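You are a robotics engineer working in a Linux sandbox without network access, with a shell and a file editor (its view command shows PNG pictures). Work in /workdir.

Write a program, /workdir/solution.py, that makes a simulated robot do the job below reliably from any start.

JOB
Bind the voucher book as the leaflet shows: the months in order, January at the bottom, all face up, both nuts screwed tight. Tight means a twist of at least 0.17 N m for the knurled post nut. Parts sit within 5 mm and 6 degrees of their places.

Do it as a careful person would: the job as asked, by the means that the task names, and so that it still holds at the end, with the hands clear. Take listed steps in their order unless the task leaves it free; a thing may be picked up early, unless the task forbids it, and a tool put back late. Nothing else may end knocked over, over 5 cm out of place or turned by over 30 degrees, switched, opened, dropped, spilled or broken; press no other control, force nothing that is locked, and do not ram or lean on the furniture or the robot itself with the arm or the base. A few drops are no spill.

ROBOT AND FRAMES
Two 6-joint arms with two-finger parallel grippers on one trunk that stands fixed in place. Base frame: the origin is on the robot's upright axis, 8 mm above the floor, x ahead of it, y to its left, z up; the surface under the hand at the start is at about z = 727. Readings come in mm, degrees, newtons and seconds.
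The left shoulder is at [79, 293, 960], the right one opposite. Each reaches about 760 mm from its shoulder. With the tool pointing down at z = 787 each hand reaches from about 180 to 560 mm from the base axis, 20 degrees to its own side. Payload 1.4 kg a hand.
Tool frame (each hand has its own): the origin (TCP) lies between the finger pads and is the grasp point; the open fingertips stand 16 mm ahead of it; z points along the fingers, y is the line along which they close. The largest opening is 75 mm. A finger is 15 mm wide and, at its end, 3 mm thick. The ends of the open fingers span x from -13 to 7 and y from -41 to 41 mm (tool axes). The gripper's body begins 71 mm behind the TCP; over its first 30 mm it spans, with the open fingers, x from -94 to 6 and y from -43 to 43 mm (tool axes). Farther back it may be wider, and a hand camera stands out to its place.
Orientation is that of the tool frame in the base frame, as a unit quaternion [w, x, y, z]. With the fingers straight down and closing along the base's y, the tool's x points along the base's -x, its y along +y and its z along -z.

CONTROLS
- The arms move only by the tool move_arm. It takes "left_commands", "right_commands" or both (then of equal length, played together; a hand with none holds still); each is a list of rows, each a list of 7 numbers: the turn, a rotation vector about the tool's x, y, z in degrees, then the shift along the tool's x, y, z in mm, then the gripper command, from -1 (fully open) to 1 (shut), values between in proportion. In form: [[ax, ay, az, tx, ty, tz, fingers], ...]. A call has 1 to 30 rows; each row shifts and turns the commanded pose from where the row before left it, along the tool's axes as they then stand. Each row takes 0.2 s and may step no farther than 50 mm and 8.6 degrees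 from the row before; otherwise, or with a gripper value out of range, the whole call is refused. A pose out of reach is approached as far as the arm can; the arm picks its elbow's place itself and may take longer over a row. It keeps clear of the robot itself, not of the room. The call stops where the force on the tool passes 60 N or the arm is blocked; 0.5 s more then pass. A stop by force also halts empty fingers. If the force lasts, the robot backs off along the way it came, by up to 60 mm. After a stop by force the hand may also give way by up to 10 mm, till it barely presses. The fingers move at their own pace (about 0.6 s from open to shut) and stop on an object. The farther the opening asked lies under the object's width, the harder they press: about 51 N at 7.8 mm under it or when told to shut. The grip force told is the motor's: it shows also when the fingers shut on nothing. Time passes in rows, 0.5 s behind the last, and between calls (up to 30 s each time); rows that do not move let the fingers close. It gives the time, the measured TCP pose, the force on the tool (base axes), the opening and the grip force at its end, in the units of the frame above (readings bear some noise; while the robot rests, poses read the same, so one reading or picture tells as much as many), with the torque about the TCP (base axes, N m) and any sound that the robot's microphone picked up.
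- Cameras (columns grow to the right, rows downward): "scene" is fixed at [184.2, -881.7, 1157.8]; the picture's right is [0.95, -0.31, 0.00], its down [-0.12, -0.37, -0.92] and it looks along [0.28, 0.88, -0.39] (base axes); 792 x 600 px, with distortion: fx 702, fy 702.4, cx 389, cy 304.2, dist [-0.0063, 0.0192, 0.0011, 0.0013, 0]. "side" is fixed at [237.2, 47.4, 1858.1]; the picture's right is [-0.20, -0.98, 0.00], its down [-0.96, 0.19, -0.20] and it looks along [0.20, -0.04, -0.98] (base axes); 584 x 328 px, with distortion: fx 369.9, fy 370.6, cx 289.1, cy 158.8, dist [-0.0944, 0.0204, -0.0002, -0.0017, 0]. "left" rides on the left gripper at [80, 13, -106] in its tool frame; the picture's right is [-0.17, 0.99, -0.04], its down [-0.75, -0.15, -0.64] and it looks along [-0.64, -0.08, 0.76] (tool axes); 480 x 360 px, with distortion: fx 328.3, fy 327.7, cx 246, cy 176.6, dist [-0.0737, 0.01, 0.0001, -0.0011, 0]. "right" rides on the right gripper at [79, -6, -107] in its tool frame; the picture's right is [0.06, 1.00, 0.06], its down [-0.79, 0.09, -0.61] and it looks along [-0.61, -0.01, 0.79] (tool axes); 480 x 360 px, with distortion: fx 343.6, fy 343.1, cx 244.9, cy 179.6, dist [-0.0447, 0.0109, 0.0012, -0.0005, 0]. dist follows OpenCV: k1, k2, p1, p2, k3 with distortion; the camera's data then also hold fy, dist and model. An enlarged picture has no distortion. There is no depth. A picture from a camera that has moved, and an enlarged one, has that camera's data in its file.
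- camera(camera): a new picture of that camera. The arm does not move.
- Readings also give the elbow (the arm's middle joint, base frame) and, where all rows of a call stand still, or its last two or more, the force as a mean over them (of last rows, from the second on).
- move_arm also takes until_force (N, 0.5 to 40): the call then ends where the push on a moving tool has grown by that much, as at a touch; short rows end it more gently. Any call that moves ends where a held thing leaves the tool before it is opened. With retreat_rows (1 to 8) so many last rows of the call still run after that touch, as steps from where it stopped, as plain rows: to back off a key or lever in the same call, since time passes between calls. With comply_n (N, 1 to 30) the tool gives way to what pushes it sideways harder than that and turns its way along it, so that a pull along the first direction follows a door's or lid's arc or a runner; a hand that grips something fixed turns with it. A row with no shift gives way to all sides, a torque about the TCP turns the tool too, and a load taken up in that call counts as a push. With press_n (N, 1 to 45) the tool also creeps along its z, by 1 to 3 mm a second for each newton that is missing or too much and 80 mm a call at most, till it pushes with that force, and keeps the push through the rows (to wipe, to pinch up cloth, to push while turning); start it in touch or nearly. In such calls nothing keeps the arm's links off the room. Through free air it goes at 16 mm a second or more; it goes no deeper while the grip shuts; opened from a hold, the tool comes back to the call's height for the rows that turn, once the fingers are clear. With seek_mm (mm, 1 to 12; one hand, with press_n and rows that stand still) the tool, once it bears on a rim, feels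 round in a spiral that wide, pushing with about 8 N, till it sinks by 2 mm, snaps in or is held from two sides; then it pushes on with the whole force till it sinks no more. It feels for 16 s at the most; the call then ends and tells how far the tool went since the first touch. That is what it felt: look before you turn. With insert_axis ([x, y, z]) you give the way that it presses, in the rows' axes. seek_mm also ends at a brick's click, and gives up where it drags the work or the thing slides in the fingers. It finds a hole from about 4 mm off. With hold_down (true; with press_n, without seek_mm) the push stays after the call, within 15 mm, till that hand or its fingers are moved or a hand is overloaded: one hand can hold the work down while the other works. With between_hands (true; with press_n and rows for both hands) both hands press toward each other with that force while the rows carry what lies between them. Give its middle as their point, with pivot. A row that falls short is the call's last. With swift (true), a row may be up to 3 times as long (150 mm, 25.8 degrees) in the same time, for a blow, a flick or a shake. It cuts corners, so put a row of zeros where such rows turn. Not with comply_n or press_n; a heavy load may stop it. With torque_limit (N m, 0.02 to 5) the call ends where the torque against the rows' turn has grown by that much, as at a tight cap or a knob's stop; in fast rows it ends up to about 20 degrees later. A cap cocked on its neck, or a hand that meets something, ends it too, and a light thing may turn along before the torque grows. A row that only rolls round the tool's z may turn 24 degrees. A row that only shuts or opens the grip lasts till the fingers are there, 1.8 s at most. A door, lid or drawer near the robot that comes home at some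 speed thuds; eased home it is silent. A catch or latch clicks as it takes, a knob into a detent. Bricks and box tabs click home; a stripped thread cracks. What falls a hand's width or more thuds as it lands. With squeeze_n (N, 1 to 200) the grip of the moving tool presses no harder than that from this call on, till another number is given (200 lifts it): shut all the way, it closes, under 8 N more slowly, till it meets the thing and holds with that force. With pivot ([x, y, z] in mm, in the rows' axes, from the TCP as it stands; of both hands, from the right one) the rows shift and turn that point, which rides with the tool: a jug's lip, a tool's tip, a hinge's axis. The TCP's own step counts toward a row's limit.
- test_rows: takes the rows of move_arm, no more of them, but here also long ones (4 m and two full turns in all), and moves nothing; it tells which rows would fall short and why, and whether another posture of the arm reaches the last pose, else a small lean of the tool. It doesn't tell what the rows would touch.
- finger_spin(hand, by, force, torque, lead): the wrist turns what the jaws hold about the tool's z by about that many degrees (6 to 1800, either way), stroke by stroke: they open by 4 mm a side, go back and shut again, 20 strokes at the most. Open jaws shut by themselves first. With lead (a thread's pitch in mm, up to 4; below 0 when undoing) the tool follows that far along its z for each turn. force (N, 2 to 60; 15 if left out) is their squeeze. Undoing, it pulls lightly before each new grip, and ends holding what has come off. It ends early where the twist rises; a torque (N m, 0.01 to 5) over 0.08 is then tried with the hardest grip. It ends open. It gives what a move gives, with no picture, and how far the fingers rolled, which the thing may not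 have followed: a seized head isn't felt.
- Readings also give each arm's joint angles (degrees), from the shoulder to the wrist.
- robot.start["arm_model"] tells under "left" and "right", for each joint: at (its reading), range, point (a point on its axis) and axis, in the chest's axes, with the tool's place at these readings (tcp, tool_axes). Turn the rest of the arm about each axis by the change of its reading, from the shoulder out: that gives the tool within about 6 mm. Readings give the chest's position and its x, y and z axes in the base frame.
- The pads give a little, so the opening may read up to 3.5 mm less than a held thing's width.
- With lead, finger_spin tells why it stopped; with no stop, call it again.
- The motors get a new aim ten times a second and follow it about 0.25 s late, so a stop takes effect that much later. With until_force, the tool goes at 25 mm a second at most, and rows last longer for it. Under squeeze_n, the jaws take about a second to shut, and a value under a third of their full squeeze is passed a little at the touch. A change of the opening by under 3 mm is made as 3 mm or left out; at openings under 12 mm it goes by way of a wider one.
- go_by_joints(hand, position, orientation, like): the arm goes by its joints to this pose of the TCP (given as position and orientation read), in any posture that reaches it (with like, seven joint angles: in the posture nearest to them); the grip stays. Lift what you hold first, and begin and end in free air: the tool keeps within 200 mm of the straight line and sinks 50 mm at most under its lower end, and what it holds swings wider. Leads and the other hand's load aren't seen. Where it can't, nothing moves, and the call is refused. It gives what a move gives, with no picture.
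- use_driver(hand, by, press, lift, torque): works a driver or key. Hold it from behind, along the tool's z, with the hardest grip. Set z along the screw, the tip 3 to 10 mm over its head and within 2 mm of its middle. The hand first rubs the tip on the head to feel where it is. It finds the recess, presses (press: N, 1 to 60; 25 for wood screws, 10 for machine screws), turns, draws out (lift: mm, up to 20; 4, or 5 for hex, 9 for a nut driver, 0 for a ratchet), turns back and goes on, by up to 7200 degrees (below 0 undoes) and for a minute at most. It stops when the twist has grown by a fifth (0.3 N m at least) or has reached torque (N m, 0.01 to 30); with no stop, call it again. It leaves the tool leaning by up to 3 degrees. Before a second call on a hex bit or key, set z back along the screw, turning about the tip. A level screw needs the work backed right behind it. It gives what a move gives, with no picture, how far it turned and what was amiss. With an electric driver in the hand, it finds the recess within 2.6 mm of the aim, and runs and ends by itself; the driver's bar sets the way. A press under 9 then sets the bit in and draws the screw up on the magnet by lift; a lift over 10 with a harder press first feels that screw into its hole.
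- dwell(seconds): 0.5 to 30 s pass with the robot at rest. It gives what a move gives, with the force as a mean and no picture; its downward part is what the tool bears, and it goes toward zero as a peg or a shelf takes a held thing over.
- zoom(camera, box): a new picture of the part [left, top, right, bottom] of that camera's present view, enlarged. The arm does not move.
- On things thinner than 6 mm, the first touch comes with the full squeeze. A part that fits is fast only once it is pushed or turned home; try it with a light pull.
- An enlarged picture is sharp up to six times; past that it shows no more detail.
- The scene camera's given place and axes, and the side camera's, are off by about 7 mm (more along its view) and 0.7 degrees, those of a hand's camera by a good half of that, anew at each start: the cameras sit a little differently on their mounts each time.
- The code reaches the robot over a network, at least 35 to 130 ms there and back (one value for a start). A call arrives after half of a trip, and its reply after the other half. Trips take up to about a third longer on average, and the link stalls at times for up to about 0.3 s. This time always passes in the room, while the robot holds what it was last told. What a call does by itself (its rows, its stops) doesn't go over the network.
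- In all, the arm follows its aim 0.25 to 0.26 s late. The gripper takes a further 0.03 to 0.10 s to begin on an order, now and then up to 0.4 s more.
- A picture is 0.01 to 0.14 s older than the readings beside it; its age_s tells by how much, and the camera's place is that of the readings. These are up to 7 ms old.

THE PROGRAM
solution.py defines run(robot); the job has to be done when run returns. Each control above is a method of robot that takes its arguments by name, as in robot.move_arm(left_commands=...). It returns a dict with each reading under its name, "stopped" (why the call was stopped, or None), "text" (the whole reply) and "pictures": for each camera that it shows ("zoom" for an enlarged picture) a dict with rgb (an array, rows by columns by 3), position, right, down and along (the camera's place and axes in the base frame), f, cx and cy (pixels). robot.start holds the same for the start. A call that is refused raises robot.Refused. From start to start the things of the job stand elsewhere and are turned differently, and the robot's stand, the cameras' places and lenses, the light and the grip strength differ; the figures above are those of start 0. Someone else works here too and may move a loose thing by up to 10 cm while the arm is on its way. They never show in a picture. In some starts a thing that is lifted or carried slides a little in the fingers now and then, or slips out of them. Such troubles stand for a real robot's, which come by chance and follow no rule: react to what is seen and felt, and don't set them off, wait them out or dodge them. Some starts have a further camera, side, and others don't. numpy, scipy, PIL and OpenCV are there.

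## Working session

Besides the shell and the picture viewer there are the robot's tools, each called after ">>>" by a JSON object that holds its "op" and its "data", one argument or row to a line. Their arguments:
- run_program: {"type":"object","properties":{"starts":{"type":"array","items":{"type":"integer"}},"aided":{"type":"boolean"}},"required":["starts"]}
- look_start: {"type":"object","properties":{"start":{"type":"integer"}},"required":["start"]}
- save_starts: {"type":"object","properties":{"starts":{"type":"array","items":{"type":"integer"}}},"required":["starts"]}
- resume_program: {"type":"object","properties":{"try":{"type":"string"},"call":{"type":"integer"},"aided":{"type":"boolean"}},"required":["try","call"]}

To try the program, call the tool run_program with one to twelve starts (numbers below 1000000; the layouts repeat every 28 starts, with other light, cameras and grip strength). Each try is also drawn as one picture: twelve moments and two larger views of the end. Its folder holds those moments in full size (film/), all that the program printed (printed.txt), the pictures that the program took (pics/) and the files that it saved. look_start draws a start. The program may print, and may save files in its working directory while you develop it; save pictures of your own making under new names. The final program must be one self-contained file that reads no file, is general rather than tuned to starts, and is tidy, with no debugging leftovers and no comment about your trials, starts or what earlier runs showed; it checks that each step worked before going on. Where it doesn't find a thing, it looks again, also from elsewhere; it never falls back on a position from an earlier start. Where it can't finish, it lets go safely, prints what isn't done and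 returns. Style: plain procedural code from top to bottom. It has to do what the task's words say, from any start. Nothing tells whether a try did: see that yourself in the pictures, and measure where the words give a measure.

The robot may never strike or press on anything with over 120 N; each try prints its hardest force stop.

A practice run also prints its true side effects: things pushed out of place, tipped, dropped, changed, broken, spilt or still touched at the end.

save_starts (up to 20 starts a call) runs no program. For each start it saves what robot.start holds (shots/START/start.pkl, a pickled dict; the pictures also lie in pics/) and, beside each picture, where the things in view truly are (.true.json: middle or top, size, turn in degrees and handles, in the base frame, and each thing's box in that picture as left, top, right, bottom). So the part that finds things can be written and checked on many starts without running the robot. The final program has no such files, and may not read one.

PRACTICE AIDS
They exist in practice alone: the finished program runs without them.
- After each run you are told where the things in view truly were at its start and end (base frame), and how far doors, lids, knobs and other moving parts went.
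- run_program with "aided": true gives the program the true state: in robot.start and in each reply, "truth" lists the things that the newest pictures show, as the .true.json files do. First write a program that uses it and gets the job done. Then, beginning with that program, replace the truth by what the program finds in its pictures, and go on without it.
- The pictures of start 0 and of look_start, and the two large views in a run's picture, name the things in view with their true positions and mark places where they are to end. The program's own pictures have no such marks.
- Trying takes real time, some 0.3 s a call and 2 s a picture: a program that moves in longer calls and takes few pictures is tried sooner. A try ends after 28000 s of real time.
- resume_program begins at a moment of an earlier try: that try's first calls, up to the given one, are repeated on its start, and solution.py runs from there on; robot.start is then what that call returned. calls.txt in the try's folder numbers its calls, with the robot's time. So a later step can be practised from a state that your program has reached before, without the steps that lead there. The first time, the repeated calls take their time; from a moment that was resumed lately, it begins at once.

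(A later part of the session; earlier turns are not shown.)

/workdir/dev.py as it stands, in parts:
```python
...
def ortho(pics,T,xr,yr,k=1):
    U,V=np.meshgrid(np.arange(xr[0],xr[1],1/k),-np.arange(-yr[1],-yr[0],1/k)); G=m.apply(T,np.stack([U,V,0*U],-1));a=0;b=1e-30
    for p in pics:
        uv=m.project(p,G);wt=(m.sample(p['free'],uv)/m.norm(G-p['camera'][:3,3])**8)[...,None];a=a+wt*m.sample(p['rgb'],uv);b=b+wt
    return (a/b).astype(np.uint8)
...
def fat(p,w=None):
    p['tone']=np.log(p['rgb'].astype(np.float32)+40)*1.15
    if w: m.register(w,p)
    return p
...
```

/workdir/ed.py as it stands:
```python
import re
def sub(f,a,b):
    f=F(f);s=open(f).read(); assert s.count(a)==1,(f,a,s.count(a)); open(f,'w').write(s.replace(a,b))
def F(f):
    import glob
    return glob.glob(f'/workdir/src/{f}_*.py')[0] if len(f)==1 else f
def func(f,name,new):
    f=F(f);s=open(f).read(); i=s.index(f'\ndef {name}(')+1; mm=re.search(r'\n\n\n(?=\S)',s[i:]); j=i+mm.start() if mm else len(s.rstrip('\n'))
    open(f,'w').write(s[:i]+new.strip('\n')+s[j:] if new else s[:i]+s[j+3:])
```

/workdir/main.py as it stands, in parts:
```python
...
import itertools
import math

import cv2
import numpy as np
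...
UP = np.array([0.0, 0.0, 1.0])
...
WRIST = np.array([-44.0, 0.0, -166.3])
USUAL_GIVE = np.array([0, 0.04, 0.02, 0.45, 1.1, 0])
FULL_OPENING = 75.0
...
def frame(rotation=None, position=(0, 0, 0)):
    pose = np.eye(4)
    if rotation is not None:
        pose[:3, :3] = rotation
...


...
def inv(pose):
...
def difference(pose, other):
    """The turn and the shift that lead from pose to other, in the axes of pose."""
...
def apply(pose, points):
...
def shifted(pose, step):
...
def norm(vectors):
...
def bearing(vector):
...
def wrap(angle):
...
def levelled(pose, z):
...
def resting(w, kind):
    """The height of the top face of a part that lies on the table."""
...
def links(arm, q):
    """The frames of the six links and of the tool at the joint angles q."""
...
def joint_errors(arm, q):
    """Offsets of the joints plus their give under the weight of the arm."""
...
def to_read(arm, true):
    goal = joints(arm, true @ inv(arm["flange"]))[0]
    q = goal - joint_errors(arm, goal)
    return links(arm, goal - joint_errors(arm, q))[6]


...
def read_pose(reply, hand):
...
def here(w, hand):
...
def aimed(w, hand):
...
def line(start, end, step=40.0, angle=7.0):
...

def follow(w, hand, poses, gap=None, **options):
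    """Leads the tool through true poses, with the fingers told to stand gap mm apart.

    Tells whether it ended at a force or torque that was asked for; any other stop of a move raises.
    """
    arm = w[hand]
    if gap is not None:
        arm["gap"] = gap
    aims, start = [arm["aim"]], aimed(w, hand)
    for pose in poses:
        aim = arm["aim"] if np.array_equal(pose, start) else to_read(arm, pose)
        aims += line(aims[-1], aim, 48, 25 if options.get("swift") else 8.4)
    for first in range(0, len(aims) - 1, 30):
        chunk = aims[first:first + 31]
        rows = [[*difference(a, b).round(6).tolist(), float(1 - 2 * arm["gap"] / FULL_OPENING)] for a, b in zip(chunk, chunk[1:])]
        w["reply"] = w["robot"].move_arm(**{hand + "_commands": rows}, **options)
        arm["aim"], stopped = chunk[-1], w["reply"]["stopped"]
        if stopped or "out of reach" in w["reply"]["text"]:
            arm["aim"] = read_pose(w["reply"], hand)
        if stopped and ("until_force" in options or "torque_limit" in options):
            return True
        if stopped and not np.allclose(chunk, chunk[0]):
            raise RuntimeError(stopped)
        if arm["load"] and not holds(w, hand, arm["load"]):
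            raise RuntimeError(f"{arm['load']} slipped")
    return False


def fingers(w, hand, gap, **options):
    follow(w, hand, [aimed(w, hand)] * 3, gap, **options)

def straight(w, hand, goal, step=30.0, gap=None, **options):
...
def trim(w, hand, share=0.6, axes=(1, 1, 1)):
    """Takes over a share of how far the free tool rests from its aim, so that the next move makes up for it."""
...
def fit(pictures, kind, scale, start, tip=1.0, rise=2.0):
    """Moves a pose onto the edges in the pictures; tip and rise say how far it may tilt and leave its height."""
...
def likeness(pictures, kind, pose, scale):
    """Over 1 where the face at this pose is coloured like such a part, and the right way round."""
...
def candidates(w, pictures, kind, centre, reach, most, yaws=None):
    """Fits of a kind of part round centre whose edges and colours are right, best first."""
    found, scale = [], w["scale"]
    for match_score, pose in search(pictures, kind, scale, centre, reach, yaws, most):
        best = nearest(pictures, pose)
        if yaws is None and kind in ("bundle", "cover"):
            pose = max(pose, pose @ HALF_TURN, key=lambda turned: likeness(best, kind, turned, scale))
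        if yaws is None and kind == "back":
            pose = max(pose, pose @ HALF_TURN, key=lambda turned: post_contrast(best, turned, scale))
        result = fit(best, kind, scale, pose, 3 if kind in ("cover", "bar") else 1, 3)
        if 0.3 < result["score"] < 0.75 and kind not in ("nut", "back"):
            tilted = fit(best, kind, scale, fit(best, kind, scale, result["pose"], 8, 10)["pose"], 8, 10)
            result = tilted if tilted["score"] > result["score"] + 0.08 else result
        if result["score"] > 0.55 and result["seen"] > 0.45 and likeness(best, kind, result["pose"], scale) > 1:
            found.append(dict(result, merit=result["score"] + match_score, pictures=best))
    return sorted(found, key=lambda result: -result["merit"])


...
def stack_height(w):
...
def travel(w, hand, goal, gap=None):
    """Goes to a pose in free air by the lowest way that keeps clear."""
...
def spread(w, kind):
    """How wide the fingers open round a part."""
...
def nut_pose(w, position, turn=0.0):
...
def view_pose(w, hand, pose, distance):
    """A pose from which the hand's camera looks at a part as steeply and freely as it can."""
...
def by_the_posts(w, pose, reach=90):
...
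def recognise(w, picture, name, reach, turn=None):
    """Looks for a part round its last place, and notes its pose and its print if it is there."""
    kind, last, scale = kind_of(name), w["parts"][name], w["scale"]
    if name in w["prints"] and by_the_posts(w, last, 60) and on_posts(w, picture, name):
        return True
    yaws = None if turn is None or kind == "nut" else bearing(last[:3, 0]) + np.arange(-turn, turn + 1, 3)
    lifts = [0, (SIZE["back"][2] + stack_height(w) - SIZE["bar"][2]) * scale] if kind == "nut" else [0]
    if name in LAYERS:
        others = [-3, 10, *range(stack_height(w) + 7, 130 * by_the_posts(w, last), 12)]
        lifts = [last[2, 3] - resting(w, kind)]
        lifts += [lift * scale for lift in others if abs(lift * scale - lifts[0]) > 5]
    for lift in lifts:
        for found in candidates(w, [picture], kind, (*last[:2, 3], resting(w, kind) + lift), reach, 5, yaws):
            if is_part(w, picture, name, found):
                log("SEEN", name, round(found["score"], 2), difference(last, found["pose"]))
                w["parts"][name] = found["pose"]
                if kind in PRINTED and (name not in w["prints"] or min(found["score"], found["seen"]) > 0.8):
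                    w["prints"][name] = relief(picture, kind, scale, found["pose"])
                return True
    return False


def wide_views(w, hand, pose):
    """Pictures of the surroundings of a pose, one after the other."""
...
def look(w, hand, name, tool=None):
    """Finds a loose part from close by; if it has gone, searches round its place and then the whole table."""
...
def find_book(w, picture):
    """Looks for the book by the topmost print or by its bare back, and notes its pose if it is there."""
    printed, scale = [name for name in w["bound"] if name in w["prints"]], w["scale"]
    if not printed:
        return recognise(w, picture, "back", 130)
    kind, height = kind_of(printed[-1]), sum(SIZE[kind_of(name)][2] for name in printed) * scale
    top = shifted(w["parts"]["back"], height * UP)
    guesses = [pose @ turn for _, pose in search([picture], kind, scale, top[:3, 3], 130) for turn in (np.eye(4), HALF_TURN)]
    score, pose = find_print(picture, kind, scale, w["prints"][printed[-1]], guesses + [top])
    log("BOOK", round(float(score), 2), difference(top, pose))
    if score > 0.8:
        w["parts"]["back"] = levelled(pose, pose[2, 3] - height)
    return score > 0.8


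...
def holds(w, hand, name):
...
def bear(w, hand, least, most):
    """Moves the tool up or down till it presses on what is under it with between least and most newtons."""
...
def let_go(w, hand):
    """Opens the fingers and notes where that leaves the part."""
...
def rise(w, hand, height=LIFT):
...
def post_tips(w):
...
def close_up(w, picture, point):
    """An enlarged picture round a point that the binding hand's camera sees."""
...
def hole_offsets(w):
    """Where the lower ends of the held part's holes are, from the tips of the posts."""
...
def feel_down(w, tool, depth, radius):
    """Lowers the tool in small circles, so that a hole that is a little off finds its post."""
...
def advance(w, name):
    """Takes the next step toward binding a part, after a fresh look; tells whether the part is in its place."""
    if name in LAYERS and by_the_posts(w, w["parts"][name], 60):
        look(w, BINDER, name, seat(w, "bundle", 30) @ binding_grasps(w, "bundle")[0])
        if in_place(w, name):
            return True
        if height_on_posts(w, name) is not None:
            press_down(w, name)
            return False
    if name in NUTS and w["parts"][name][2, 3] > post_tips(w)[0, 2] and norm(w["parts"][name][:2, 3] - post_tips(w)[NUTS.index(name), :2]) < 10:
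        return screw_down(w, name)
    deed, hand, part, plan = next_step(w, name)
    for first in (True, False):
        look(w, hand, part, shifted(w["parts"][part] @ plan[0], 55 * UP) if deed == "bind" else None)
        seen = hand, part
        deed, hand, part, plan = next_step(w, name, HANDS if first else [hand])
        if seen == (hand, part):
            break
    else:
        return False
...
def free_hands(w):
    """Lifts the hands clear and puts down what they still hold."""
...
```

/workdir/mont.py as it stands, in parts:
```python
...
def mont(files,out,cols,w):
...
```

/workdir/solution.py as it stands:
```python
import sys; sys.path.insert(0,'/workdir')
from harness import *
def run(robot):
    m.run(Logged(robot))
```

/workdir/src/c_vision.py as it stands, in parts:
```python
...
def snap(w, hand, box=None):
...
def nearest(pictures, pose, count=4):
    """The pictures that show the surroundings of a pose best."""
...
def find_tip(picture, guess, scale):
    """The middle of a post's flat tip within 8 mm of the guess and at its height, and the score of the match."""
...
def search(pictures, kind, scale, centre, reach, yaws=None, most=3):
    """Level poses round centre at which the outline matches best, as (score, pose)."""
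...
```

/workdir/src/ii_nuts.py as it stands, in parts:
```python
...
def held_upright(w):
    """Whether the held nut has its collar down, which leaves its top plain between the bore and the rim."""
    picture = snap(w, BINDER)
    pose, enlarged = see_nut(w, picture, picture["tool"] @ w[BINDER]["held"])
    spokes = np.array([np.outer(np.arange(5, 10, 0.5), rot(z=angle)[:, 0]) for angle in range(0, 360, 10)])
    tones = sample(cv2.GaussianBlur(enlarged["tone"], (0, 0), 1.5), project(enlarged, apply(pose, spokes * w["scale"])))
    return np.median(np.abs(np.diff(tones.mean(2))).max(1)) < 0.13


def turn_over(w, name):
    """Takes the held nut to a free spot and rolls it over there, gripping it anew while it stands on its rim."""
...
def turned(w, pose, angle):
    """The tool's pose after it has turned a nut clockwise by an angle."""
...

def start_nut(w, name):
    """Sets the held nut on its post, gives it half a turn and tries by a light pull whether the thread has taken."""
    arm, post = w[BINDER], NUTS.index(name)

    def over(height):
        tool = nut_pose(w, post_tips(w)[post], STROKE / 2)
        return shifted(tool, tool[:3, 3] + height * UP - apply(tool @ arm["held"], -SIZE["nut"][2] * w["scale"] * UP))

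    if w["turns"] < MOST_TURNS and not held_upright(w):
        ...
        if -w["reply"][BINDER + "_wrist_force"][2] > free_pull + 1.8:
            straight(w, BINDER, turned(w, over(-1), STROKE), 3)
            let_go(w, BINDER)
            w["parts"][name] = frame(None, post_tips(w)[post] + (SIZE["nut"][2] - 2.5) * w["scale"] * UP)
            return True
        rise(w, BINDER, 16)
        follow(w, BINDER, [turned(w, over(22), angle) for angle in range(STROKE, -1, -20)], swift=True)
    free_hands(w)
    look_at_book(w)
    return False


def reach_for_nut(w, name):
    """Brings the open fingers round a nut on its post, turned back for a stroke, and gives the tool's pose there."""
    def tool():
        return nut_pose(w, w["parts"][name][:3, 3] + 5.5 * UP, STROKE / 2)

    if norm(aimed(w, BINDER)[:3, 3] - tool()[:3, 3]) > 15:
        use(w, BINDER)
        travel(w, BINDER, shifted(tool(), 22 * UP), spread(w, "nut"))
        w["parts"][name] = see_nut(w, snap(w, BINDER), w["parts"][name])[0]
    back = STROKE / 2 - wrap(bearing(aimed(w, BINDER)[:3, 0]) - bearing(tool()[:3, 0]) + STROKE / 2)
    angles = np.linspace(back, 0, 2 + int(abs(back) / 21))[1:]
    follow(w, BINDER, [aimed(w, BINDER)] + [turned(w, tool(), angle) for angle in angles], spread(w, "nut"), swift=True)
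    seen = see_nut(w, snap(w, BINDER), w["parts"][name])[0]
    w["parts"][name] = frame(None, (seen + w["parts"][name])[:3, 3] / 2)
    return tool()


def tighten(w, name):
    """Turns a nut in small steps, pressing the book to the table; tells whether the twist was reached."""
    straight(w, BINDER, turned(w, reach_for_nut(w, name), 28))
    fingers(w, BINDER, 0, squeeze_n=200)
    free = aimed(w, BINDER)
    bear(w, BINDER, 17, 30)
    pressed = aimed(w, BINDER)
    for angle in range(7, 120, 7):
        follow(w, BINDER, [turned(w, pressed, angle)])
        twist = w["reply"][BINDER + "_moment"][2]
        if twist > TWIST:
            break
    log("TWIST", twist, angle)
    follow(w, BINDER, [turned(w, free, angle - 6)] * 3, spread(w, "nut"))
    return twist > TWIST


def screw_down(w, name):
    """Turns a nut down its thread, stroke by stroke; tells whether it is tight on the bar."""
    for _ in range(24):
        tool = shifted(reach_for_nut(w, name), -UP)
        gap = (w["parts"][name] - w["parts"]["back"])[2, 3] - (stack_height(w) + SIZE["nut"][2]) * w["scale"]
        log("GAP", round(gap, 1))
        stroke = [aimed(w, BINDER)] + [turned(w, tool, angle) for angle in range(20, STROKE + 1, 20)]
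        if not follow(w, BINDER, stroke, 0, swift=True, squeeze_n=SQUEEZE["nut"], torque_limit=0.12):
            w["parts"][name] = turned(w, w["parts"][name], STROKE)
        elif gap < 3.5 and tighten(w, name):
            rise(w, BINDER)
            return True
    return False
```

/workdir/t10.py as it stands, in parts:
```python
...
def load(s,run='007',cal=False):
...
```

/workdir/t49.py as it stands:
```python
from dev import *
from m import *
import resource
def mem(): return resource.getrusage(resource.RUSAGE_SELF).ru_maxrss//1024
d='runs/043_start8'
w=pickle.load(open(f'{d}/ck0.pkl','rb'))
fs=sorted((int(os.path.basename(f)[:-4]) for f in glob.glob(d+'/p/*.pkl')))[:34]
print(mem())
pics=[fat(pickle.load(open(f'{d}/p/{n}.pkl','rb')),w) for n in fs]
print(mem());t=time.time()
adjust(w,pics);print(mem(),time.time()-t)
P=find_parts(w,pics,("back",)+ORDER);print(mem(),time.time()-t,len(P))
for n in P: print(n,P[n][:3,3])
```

```bash
cd /workdir && python - <<'E'
from ed import *
sub('a','''    return links(arm, goal - joint_errors(arm, q))[6]
''','''    return links(arm, np.clip(goal - joint_errors(arm, q), -JOINT_ENDS, JOINT_ENDS))[6]
''')
sub('a','''USUAL_GIVE =''','''JOINT_ENDS = np.array([145, 116, 170, 100.5, 87, 117])
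USUAL_GIVE =''')
sub('a','''import math
''','''import math
import re
''')
func('b','follow','''
def follow(w, hand, poses, gap=None, **options):
    """Leads the tool through true poses, with the fingers told to stand gap mm apart.

    Tells whether it ended at a force or torque that was asked for; any other stop of a move raises.
    """
    arm, limits = w[hand], (48, 25 if options.get("swift") else 8.4)
    if gap is not None:
        arm["gap"] = gap
    aims, start, grip = [], aimed(w, hand), float(1 - 2 * arm["gap"] / FULL_OPENING)
    for pose in poses:
        aim = arm["aim"] if np.array_equal(pose, start) else to_read(arm, pose)
        aims += line(aims[-1] if aims else arm["aim"], aim, *limits)
    while aims:
        lead = line(arm["aim"], aims[0], *limits)[:-1]
        way = [arm["aim"], *lead, *aims][:31]
        rows = [[*difference(a, b).round(6).tolist(), grip] for a, b in zip(way, way[1:])]
        w["reply"] = w["robot"].move_arm(**{hand + "_commands": rows}, **options)
        # A call ends at the first row that falls short.
        stopped, short = w["reply"]["stopped"], re.search(r"out of reach.*?row (\\d+)", w["reply"]["text"])
        arm["aim"] = read_pose(w["reply"], hand) if stopped or short else way[-1]
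        aims = aims[max(1, (int(short[1]) if short else 30) - len(lead)):]
        if stopped and ("until_force" in options or "torque_limit" in options):
            return True
        if stopped and not np.allclose(way, way[0]):
            raise RuntimeError(stopped)
        if arm["load"] and not holds(w, hand, arm["load"]):
            raise RuntimeError(f"{arm['load']} slipped")
    return False
''')
E
grep -h "out of reach" runs/0*/log.txt | sed 's/F=.*approached as far as the arm can//; s/  */ /g' | cut -c1-230 | head -40
sed -i "s/043_start8/043_start5/" t49.py; python t49.py | tail -8
```

```text
 #73 t=105.2 move_arm l n=16 p=[374.9, 13.0, 887.1] ': 'row 15 (row 15: joint 6 at its end (1 is at the shoulder); short by 6.0 mm and 1.0 degrees)', "left joints allow a turn about the tool's z of": [240.0, 0.0]}
 #101 t=129.1 move_arm l n=1 p=[366.7, 13.8, 885.3] ': 'row 1 (row 1: joint 6 at its end (1 is at the shoulder); short by 17.0 mm and 0.0 degrees)', "left joints allow a turn about the tool's z of": [240.0, 0.0]}
 #125 t=183.2 move_arm l n=3 p=[478.2, -2.0, 754.3] ': "row 3 (row 3: the arm can't take that pose from this posture; short by 9.0 mm and 1.0 degrees)"}
 #273 t=486.8 move_arm l n=30 p=[303.5, 293.6, 976.3] ': 'row 6 (row 6: joint 4 at its end (1 is at the shoulder); short by 4.0 mm and 3.0 degrees)'}
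 #362 t=644.5 move_arm l n=30 p=[324.1, 189.9, 981.4] ': 'row 10 (row 10: joint 4 at its end (1 is at the shoulder); short by 3.0 mm and 3.0 degrees)'}
 #451 t=801.8 move_arm l n=30 p=[322.6, 190.2, 982.7] ': 'row 10 (row 10: joint 4 at its end (1 is at the shoulder); short by 5.0 mm and 5.0 degrees)'}
 #540 t=958.4 move_arm l n=30 p=[322.4, 189.5, 980.8] ': 'row 10 (row 10: joint 4 at its end (1 is at the shoulder); short by 3.0 mm and 3.0 degrees)'}
 #629 t=1115.4 move_arm l n=30 p=[323.1, 188.9, 981.8] ': 'row 10 (row 10: joint 4 at its end (1 is at the shoulder); short by 3.0 mm and 3.0 degrees)'}
 #718 t=1272.8 move_arm l n=30 p=[322.6, 189.5, 981.1] ': 'row 10 (row 10: joint 4 at its end (1 is at the shoulder); short by 3.0 mm and 3.0 degrees)'}
 #807 t=1430.0 move_arm l n=30 p=[324.4, 189.0, 980.6] ': 'row 10 (row 10: joint 4 at its end (1 is at the shoulder); short by 3.0 mm and 3.0 degrees)'}
 #896 t=1586.6 move_arm l n=30 p=[322.9, 189.5, 981.9] ': 'row 10 (row 10: joint 4 at its end (1 is at the shoulder); short by 3.0 mm and 3.0 degrees)'}
 #985 t=1743.2 move_arm l n=30 p=[324.1, 189.8, 982.9] ': 'row 10 (row 10: joint 4 at its end (1 is at the shoulder); short by 4.0 mm and 5.0 degrees)'}
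 #1074 t=1900.4 move_arm l n=30 p=[322.8, 189.1, 981.4] ': 'row 10 (row 10: joint 4 at its end (1 is at the shoulder); short by 3.0 mm and 3.0 degrees)'}
 #1163 t=2056.8 move_arm l n=30 p=[322.8, 189.8, 981.3] ': 'row 10 (row 10: joint 4 at its end (1 is at the shoulder); short by 4.0 mm and 3.0 degrees)'}
 #1252 t=2213.6 move_arm l n=30 p=[324.6, 191.0, 982.1] ': 'row 10 (row 10: joint 4 at its end (1 is at the shoulder); short by 4.0 mm and 4.0 degrees)'}
 #1341 t=2370.6 move_arm l n=30 p=[323.9, 188.8, 981.9] ': 'row 10 (row 10: joint 4 at its end (1 is at the shoulder); short by 4.0 mm and 3.0 degrees)'}
 #148 t=249.9 move_arm l n=30 p=[200.5, 50.3, 825.6] ': "row 15 (row 15: the arm would meet the robot's body; short by 5.0 mm and 5.0 degrees)"}
 #149 t=250.7 move_arm l n=6 p=[200.5, 50.2, 825.6] ': "row 1 (row 1: the arm would meet the robot's body; short by 5.0 mm and 6.0 degrees)"}
 #898 t=1475.5 move_arm l n=5 p=[255.6, 14.3, 866.6] ': "row 5 (row 5: the arm would meet the robot's body; short by 18.0 mm and 0.0 degrees)"}
 #148 t=253.2 move_arm l n=30 p=[430.1, 205.9, 963.1] ': 'row 9 (row 9: joint 4 at its end (1 is at the shoulder); short by 15.0 mm and 0.0 degrees)'}
 #157 t=270.7 move_arm l n=30 p=[406.3, 210.6, 969.6] ': 'row 7 (row 7: joint 4 at its end (1 is at the shoulder); short by 10.0 mm and 0.0 degrees)'}
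December [657.67  46.43 749.94]
March [ 489.76 -198.23  749.5 ]
October [ 623.55 -147.77  748.25]
November [402.15 593.37 751.16]
May [ 738.54 -104.92  749.07]
February [499.68 601.08 749.12]
bar [656.16 209.47 758.73]
first nut [369.67 217.53 756.05]
```

```bash
cd /workdir && cat > t51.py <<'E'
from dev import *
from m import *
d='runs/043_start5'
w=pickle.load(open(f'{d}/ck144.pkl','rb'))
fs=sorted((int(os.path.basename(f)[:-4]) for f in glob.glob(d+'/p/*.pkl')))[:34]
pics=[fat(pickle.load(open(f'{d}/p/{n}.pkl','rb')),w) for n in fs]
print(w['parts']['first nut'][:3,3],w['parts']['second nut'][:3,3])
ims=[]
for sc,pose in search(pics,'nut',w['scale'],(520,30,resting(w,'nut')),(350,620),None,12):
    best=nearest(pics,pose);r=fit(best,'nut',w['scale'],pose,1,3)
    print(round(sc,2),pose[:3,3],round(r['score'],2),r['seen'],likeness(best,'nut',r['pose'],w['scale']),[round(float(likeness([b],'nut',r['pose'],w['scale'])),2) for b in best])
    if len(ims)<12: ims+=[ortho([b],r['pose'],(-25,25),(-25,25),6) for b in best]
mont(ims,'v/a.jpg',4,250)
E
python t51.py
```

```text
[389.6   93.99 761.1 ] [366.93 216.48 753.81]
0.74 [390.    94.   756.33] 0.98 1.0 0.9702694306104506 [0.71, 1.1, 1.26, 1.23]
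0.63 [368.   217.   756.33] 0.84 1.0 1.095421043731491 [1.26, 1.35, 0.0, 1.04]
0.39 [289.   493.   756.33] 0.57 1.0 0.6022707433965908 [0.0, 0.0, 0.6, 0.6]
0.37 [403.   581.   756.33] 0.9 1.0 0.4702194357366771 [0.0, 0.0, 0.0, 0.47]
0.36 [598.   150.   756.33] 0.71 1.0 0.7095662588348617 [0.0, 0.68, 0.74, 0.76]
0.36 [315.   580.   756.33] 0.65 1.0 0.6129753914988815 [0.0, 0.0, 0.0, 0.61]
0.35 [324.   504.   756.33] 0.57 1.0 0.6116838880167589 [0.0, 0.61, 0.61, 0.62]
0.35 [389.   629.   756.33] 0.89 1.0 0.8983050847457626 [0.0, 0.0, 0.0, 0.9]
0.34 [396.   611.   756.33] 0.88 1.0 0.7851239669421487 [0.0, 0.0, 0.0, 0.79]
0.34 [ 170.   -327.    756.33] 0.61 1.0 0.5653153153153153 [0.0, 0.0, 0.0, 0.57]
0.34 [294.   589.   756.33] 0.85 1.0 0.5990990990990991 [0.0, 0.0, 0.0, 0.6]
0.33 [429.   557.   756.33] 0.62 0.8823529411764706 0.0 [0.0, 0.0, 0.0, 0.0]
```

View /workdir/v/a.jpg

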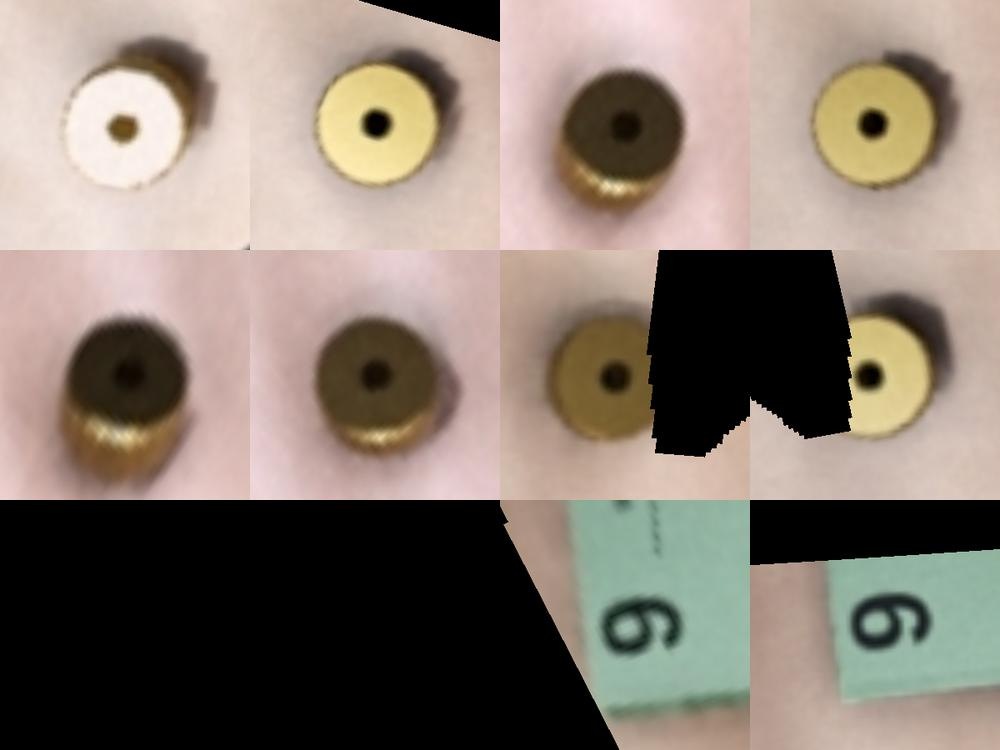

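```bash
cd /workdir && python - <<'E'
from ed import *
N='src/ii_nuts.py'
sub('e','''        if result["score"] > 0.55 and result["seen"] > 0.45 and likeness(best, kind, result["pose"], scale) > 1:
''','''        # Brass that mirrors a lamp loses its colour, so a clear outline is enough for a nut.
        alike = likeness(best, kind, result["pose"], scale) > 1 or kind == "nut" and match_score > 0.55
        if result["score"] > 0.55 and result["seen"] > 0.45 and alike:
''')
func(N,'see_nut','''
def see_nut(w, picture, guess, reach):
    """The pose of a nut near the fingers, and the enlarged picture that it is taken from."""
    for pose in [pose for _, pose in search([picture], "nut", w["scale"], guess[:3, 3], reach, most=2)] + [guess]:
        enlarged = close_up(w, picture, pose[:3, 3] - 5 * UP)
        for _ in range(2):
            result = fit([enlarged], "nut", w["scale"], pose, 1, 1.5)
            pose = result["pose"]
        log("NUT", round(result["score"], 2), (pose - guess)[:3, 3], (inv(picture["tool"]) @ pose)[:3, 3])
        if result["score"] > 0.65:
            return pose, enlarged
    raise RuntimeError("the nut isn't between the fingers")
''')
E
cat > t52.py <<'E'
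from dev import *
from m import *
import re
for d in sorted(glob.glob('runs/04[23]_start*')):
    L=open(d+'/log.txt').read().split('\n');ck=None;out=[]
    for i,l in enumerate(L):
        if l.startswith('CK'): ck=int(l.split()[1])
        if l.startswith('NUT'):
            z=int(re.search(r'#(\d+)',L[i-1])[1]);v=[float(x) for x in re.findall(r'-?\d+\.?\d*',l)]
            w=pickle.load(open(f'{d}/ck{ck}.pkl','rb'))
            p,e=(fat(pickle.load(open(f'{d}/p/{n}.pkl','rb')),w) for n in (z-1,z))
            old=apply(p['tool'],v[4:7]);guess=frame(None,old-v[1:4])
            S=search([p],'nut',w['scale'],guess[:3,3],25,most=2)
            pose=S[0][1]
            for _ in range(2): r=fit([e],'nut',w['scale'],pose,1,1.5);pose=r['pose']
            if v[0]<.6 or r['score']<.75 or norm(pose[:3,3]-old)>1: print(d,z,v[0],np.array([s for s,_ in S]),round(r['score'],2),pose[:3,3]-guess[:3,3],pose[:3,3]-old,pose[:3,3]-S[0][1][:3,3])
            out.append(S[0][0])
    if out: print(d,len(out),min(out),np.median(out))
E
python t52.py | awk '!/0\.[34][0-9]* \[0/ || NR%5==0'
```

```text
runs/042_start0 32 0.36817237734794617 0.5920931100845337
runs/042_start3 34 0.3290712833404541 0.5968852043151855
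runs/043_start1 34 0.3434080481529236 0.6767727434635162
runs/043_start2 780 0.48 [0.67 0.29] 0.93 [-4.48 -7.68 -0.22] [-2.45 -9.84  2.74] [-0.48  0.32 -0.22]
runs/043_start2 805 0.44 [0.7  0.27] 0.95 [-4.15 -7.4  -0.16] [-2.18 -9.79  2.37] [-0.15  0.6  -0.16]
runs/043_start2 830 0.46 [0.7  0.26] 0.95 [-5.56 -8.54 -0.19] [ -6.67 -10.96  -3.32] [-0.56  0.46 -0.19]
runs/043_start2 850 0.5 [0.69 0.28] 0.95 [-4.21 -7.52  0.14] [ -0.99 -10.37   3.19] [-0.21  0.48  0.14]
runs/043_start2 855 0.48 [0.77 0.27] 0.95 [-5.82 -8.73  0.02] [-4.44 -9.19 -7.91] [0.18 0.27 0.02]
runs/043_start2 33 0.40650761127471924 0.6616542339324951
runs/043_start4 28 0.384464830160141 0.6140123307704926
runs/043_start5 33 0.3909545838832855 0.6083746552467346
runs/043_start6 1024 0.34 [0.6] 0.92 [-3.82 -9.77 -3.72] [ -0.36 -15.8    0.58] [ 1.18  2.23 -3.72]
runs/043_start6 1049 0.37 [0.62 0.25] 0.97 [ -2.98 -10.22  -4.14] [ -0.53 -14.78  -1.15] [ 1.02  1.78 -4.14]
runs/043_start6 1074 0.36 [0.65 0.23] 0.95 [-3.05 -9.74 -3.37] [ 2.71 -6.43 -6.17] [ 0.95  1.26 -3.37]
runs/043_start6 1099 0.4 [0.61 0.25] 0.97 [-3.1  -9.64 -3.97] [ 2.68 -6.22 -5.94] [ 0.9   2.36 -3.97]
runs/043_start6 33 0.3968835175037384 0.6158812046051025
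runs/043_start8 1088 0.36 [0.67] 0.98 [ -1.8  -12.19  -0.72] [  2.64 -15.72   3.35] [ 0.2   0.81 -0.72]
runs/043_start8 37 0.356414258480072 0.6036897897720337
```

```bash
cd /workdir && grep -h -B8 "^PULL" runs/04[23]*/log.txt | grep -E "^DOWN|^PULL" | paste - - ; python - <<'E'
from ed import *
N='src/ii_nuts.py'
sub(N,'''see_nut(w, picture, picture["tool"] @ w[BINDER]["held"])''','''see_nut(w, picture, picture["tool"] @ w[BINDER]["held"], 9)''')
func(N,'start_nut','''
def over_post(w, name, height, angle=0.0):
    """The tool's pose that has the held nut at a height over its post, and turned clockwise by an angle."""
    tool = nut_pose(w, post_tips(w)[NUTS.index(name)], STROKE / 2 - angle)
    underside = apply(tool @ w[BINDER]["held"], -SIZE["nut"][2] * w["scale"] * UP)
    return shifted(tool, tool[:3, 3] + height * UP - underside)


def start_nut(w, name):
    """Sets the held nut on its post, gives it half a turn and tries by a light pull whether the thread has taken."""
    arm, post = w[BINDER], NUTS.index(name)
    if w["turns"] < MOST_TURNS and not held_upright(w):
        turn_over(w, name)
        return False
    travel(w, BINDER, over_post(w, name, 22))
    for retry in range(4):
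        straight(w, BINDER, over_post(w, name, 30), 5)
        free_pull = -w["reply"][BINDER + "_wrist_force"][2]
        picture, guess = snap(w, BINDER), post_tips(w)[post]
        arm["held"] = inv(picture["tool"]) @ see_nut(w, picture, picture["tool"] @ arm["held"], 9)[0]
        tip, score = find_tip(close_up(w, picture, guess), guess, w["scale"])
        log("TIP", tip - guess, round(score, 2))
        if score < 0.27:
            break
        w["parts"]["back"] = shifted(w["parts"]["back"], tip - guess)
        for height in (18, 11, 7, 4.5):
            straight(w, BINDER, over_post(w, name, height), 15)
            trim(w, BINDER, 0.5)
        log("OVER", hole_offsets(w)[post])
        feel_down(w, over_post(w, name, 3), 6 + retry, 1.2 + 0.5 * retry)
        bear(w, BINDER, 4, 10)
        log("DOWN", hole_offsets(w)[post], w["reply"][BINDER + "_wrist_force"][2])
        pressed = (aimed(w, BINDER) - over_post(w, name, 0))[2, 3] - LEAD / 2
        follow(w, BINDER, [over_post(w, name, pressed, angle) for angle in range(12, STROKE + 1, 12)], swift=True)
        for lift in (4, 6, 8, 10):
            straight(w, BINDER, over_post(w, name, pressed + lift, STROKE), 2)
            log("PULL", free_pull, w["reply"][BINDER + "_wrist_force"][2], hole_offsets(w)[post])
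            if -w["reply"][BINDER + "_wrist_force"][2] > free_pull + 2.2:
                straight(w, BINDER, over_post(w, name, pressed + 2, STROKE), 3)
                seated = here(w, BINDER) @ arm["held"]
                let_go(w, BINDER)
                w["parts"][name] = frame(None, seated[:3, 3])
                return True
        rise(w, BINDER, 16)
        follow(w, BINDER, [over_post(w, name, 22, angle) for angle in range(STROKE, -1, -20)], swift=True)
    free_hands(w)
    look_at_book(w)
    return False
''')
func(N,'reach_for_nut','''
def reach_for_nut(w, name):
    """Brings the open fingers round a nut on its post, turned back for a stroke, and gives the tool's pose there."""
    def tool():
        return nut_pose(w, w["parts"][name][:3, 3] + 5.5 * UP, STROKE / 2)

    if norm(aimed(w, BINDER)[:3, 3] - tool()[:3, 3]) > 15:
        look_at_book(w)
        travel(w, BINDER, shifted(tool(), 22 * UP), spread(w, "nut"))
        w["parts"][name] = see_nut(w, snap(w, BINDER), w["parts"][name], 25)[0]
    back = STROKE / 2 - wrap(bearing(aimed(w, BINDER)[:3, 0]) - bearing(tool()[:3, 0]) + STROKE / 2)
    angles = np.linspace(back, 0, 2 + int(abs(back) / 21))[1:]
    follow(w, BINDER, [aimed(w, BINDER)] + [turned(w, tool(), angle) for angle in angles], spread(w, "nut"), swift=True)
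    for _ in range(3):
        step = (see_nut(w, snap(w, BINDER), w["parts"][name], 25)[0] - w["parts"][name])[:3, 3]
        w["parts"][name] = shifted(w["parts"][name], step / 2 if norm(step) < 4 else step)
        w["parts"]["back"] = shifted(w["parts"]["back"], off_its_post(w, name) * (1, 1, 0))
        if norm(step) < 4:
            break
        straight(w, BINDER, tool())
    return tool()
''')
func(N,'screw_down','''
def screw_down(w, name):
    """Turns a nut down its thread, bearing on it so that the book stays put; tells whether it is tight on the bar."""
    free_strokes = 0
    for _ in range(24):
        tool = reach_for_nut(w, name)
        gap = (w["parts"][name] - w["parts"]["back"])[2, 3] - (stack_height(w) + SIZE["nut"][2]) * w["scale"]
        log("GAP", round(gap, 1))
        stroke = [turned(w, shifted(tool, -(5 if angle < STROKE else 0) * UP), angle) for angle in range(0, STROKE + 1, 20)]
        if not follow(w, BINDER, [aimed(w, BINDER)] + stroke, 0, swift=True, squeeze_n=SQUEEZE["nut"], torque_limit=0.12):
            w["parts"][name] = turned(w, w["parts"][name], STROKE)
            free_strokes += 1
        elif (gap < 4 or free_strokes > 6) and tighten(w, name):
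            return True
    return False
''')
sub(N,'''    follow(w, BINDER, [turned(w, free, angle - 6)] * 3, spread(w, "nut"))
    return twist > TWIST
''','''    follow(w, BINDER, [turned(w, free, angle - 6)] * 3, spread(w, "nut"))
    if twist > TWIST:
        rise(w, BINDER)
    return twist > TWIST
''')
func('h','look_at_book','''
def off_its_post(w, name):
    return w["parts"][name][:3, 3] - post_tips(w)[NUTS.index(name)]


def on_its_post(w, name):
    return off_its_post(w, name)[2] > 0 and norm(off_its_post(w, name)[:2]) < 15


def look_at_book(w):
    """Finds the book anew; the nuts that are on it go along."""
    mounted = [name for name in NUTS if name in w["bound"] or on_its_post(w, name)]
    use(w, BINDER)
    for _ in range(3):
        last = w["parts"]["back"]
        top = shifted(last, stack_height(w) * w["scale"] * UP)
        travel(w, BINDER, view_pose(w, BINDER, top, 300 - stack_height(w)), FULL_OPENING)
        if not any(find_book(w, picture) for picture in itertools.chain([snap(w, BINDER)], wide_views(w, BINDER, top))):
            break
        for name in mounted:
            w["parts"][name] = shifted(w["parts"][name], -off_its_post(w, name) * (1, 1, 0))
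        if norm((w["parts"]["back"] - last)[:3, 3]) < 30:
            return
    raise RuntimeError("the book isn't to be seen")
''')
sub('h','''        w["parts"]["back"] = levelled(pose, pose[2, 3] - height)
''','''        w["parts"]["back"] = levelled(pose, np.clip(top[2, 3], pose[2, 3] - 2, pose[2, 3] + 4) - height)
''')
sub('h','''    lifts = [0, (SIZE["back"][2] + stack_height(w) - SIZE["bar"][2]) * scale] if kind == "nut" else [0]
''','''    lifts = [0]
    if kind == "nut":
        lifts += [(SIZE["back"][2] + stack_height(w) + over_bar) * scale for over_bar in (-SIZE["bar"][2], 3)]
''')
sub('j','''    if name in NUTS and w["parts"][name][2, 3] > post_tips(w)[0, 2] and norm(w["parts"][name][:2, 3] - post_tips(w)[NUTS.index(name), :2]) < 10:
        return screw_down(w, name)
''','''    if name in NUTS:
        look_at_book(w)
        if by_the_posts(w, w["parts"][name], 70):
            look(w, BINDER, name)
        if on_its_post(w, name):
            return screw_down(w, name)
''')
E
./S 043_start6 | grep "^CK" | tail -24 | head -8; ./R 043_start6 996
```

```text
DOWN [-0.03 -0.92 -3.95] 8.0	PULL 2.0 -6.1 [ 1.33  1.12 -0.05]
DOWN [ 0.06 -0.15 -3.03] 4.7	PULL 1.7 -7.6 [ 2.72  0.93 -0.43]
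DOWN [-0.19  1.67 -2.67] 4.9	PULL 1.2 -5.3 [-2.95 -1.28 -0.33]
DOWN [-0.28  0.29 -2.08] 5.6	PULL 1.8 -6.3 [-2.45 -1.05  0.75]
DOWN [-0.76  0.03 -1.88] 6.3	PULL 1.5 -7.7 [-0.44 -0.69  1.49]
DOWN [-0.9   0.01 -1.8 ] 5.4	PULL 1.0 -6.7 [-1.05  1.43  0.08]
DOWN [-0.82 -1.23 -3.76] 7.3	PULL 0.1 -7.7 [-1.88 -2.85  0.67]
DOWN [-0.63 -0.64 -3.41] 6.7	PULL 1.2 -7.7 [-4.02 -5.04  0.11]
DOWN [ 0.81  0.87 -5.77] 7.5	PULL 0.9 -5.7 [-1.05 -4.19  2.42]
DOWN [-0.75 -0.46 -3.01] 5.4	PULL 1.0 -5.9 [-0.95 -1.39  1.87]
DOWN [-0.33 -0.15 -2.21] 4.0	PULL 0.8 -7.3 [-0.58 -2.27  0.69]
DOWN [ 0.48 -0.62 -2.12] 6.3	PULL 2.2 -8.2 [ 0.34 -1.3   0.97]
DOWN [-0.6  -1.18 -6.34] 8.0	PULL 2.8 -7.0 [-0.02  1.27  0.51]
DOWN [ 0.3   0.63 -6.22] 7.9	PULL 1.8 -7.9 [-0.48 -0.12  0.3 ]
DOWN [-0.81 -0.23 -2.83] 7.4	PULL 1.6 -6.9 [1.08 2.58 1.54]
DOWN [-1.24 -0.79  3.59] 9.1	PULL 1.3 -6.1 [-4.24 -5.28  4.29]
CK 819 ('cover',) 2177
CK 847 ('bar',) 2275
CK 868 ('bar',) 2312
CK 879 ('bar',) 2333
CK 916 ('first nut',) 2517
CK 996 ('second nut',) 3857
CK 1026 ('second nut',) 4123
CK 1031 ('second nut',) 4126
```

```bash
cd /workdir && python dev.py && grep -c "def over_post" main.py; ./S 043_start8 | grep "^CK" | grep nut | head -3; n=$(./S 043_start8 | grep "^CK" | grep nut | head -1 | cut -d' ' -f2); ./R 043_start8 $n; cat solution.py
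```

```text
1
CK 876 ('first nut',) 2084
CK 961 ('second nut',) 3160
CK 972 ('second nut',) 3176
import sys; sys.path.insert(0,'/workdir')
from harness import *
def run(robot):
    w=from_ck(robot,'043_start8',876);names=[x.replace('_',' ') for x in "".split()]
    if not names: log("END",m.bind(w)); return m.withdraw(w)
    for n in names:
        if not m.insist(w,18,m.advance,n): break
        if n in m.LAYERS: del w["parts"][n]
        if n in m.ORDER: w["bound"].append(n)
    checkpoint(w,'end')
```

>>> {"op": "resume_program", "data": {
  "try": "043_start8",
  "call": 876
}}

```text
start 8: the program ran to its end; ended at 1815 s after 207 calls; force stops 0; side effects: none; picture: runs/044_start8/film.png
truly, at the start (base frame, mm): voucher book back middle [483.0, 30.0, 806.0], turned -86.0 degrees; january receipt bundle middle [526.0, -161.0, 745.0], turned -91.0 degrees; february receipt bundle middle [738.0, 377.0, 745.0], turned -65.0 degrees; march receipt bundle middle [307.0, -323.0, 745.0], turned -62.0 degrees; april receipt bundle middle [519.0, 211.0, 745.0], turned -92.0 degrees; may receipt bundle middle [638.0, -341.0, 745.0], turned -65.0 degrees; june receipt bundle middle [359.0, 398.0, 745.0], turned -95.0 degrees; july receipt bundle middle [388.0, -159.0, 745.0], turned -85.0 degrees; august receipt bundle middle [650.0, 213.0, 745.0], turned -103.0 degrees; september receipt bundle middle [387.0, 219.0, 745.0], turned -107.0 degrees; october receipt bundle middle [480.0, -373.0, 745.0], turned -97.0 degrees; november receipt bundle middle [514.0, 419.0, 745.0], turned -74.0 degrees; december receipt bundle middle [637.0, -141.0, 745.0], turned -96.0 degrees; voucher book cover middle [589.0, 22.0, 754.0], turned 87.0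 degrees; clamp bar middle [654.0, 20.0, 756.0], turned -96.0 degrees; knurled post nut middle [374.0, 21.0, 748.0], turned -88.0 degrees
truly, at the end (base frame, mm): voucher book back middle [310.0, 49.0, 806.0], turned -109.0 degrees; january receipt bundle middle [313.0, 51.0, 752.0], turned -109.0 degrees; february receipt bundle middle [314.0, 51.0, 761.0], turned -109.0 degrees; march receipt bundle middle [314.0, 48.0, 769.0], turned -109.0 degrees; april receipt bundle middle [314.0, 51.0, 778.0], turned -109.0 degrees; may receipt bundle middle [315.0, 49.0, 786.0], turned -109.0 degrees; june receipt bundle middle [315.0, 48.0, 794.0], turned -109.0 degrees; july receipt bundle middle [314.0, 51.0, 803.0], turned -109.0 degrees; august receipt bundle middle [314.0, 50.0, 811.0], turned -109.0 degrees; september receipt bundle middle [314.0, 48.0, 819.0], turned -109.0 degrees; october receipt bundle middle [313.0, 51.0, 828.0], turned -109.0 degrees; november receipt bundle middle [315.0, 51.0, 836.0], turned -109.0 degrees; december receipt bundle middle [315.0, 47.0, 845.0], turned -109.0 degrees; voucher book cover middle [311.0, 52.0, 851.0], turned -108.0 degrees; clamp bar middle [330.0, 45.0, 857.0], turned -109.0 degrees; knurled post nut middle [315.0, 5.0, 869.0], turned 16.0 degrees
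```

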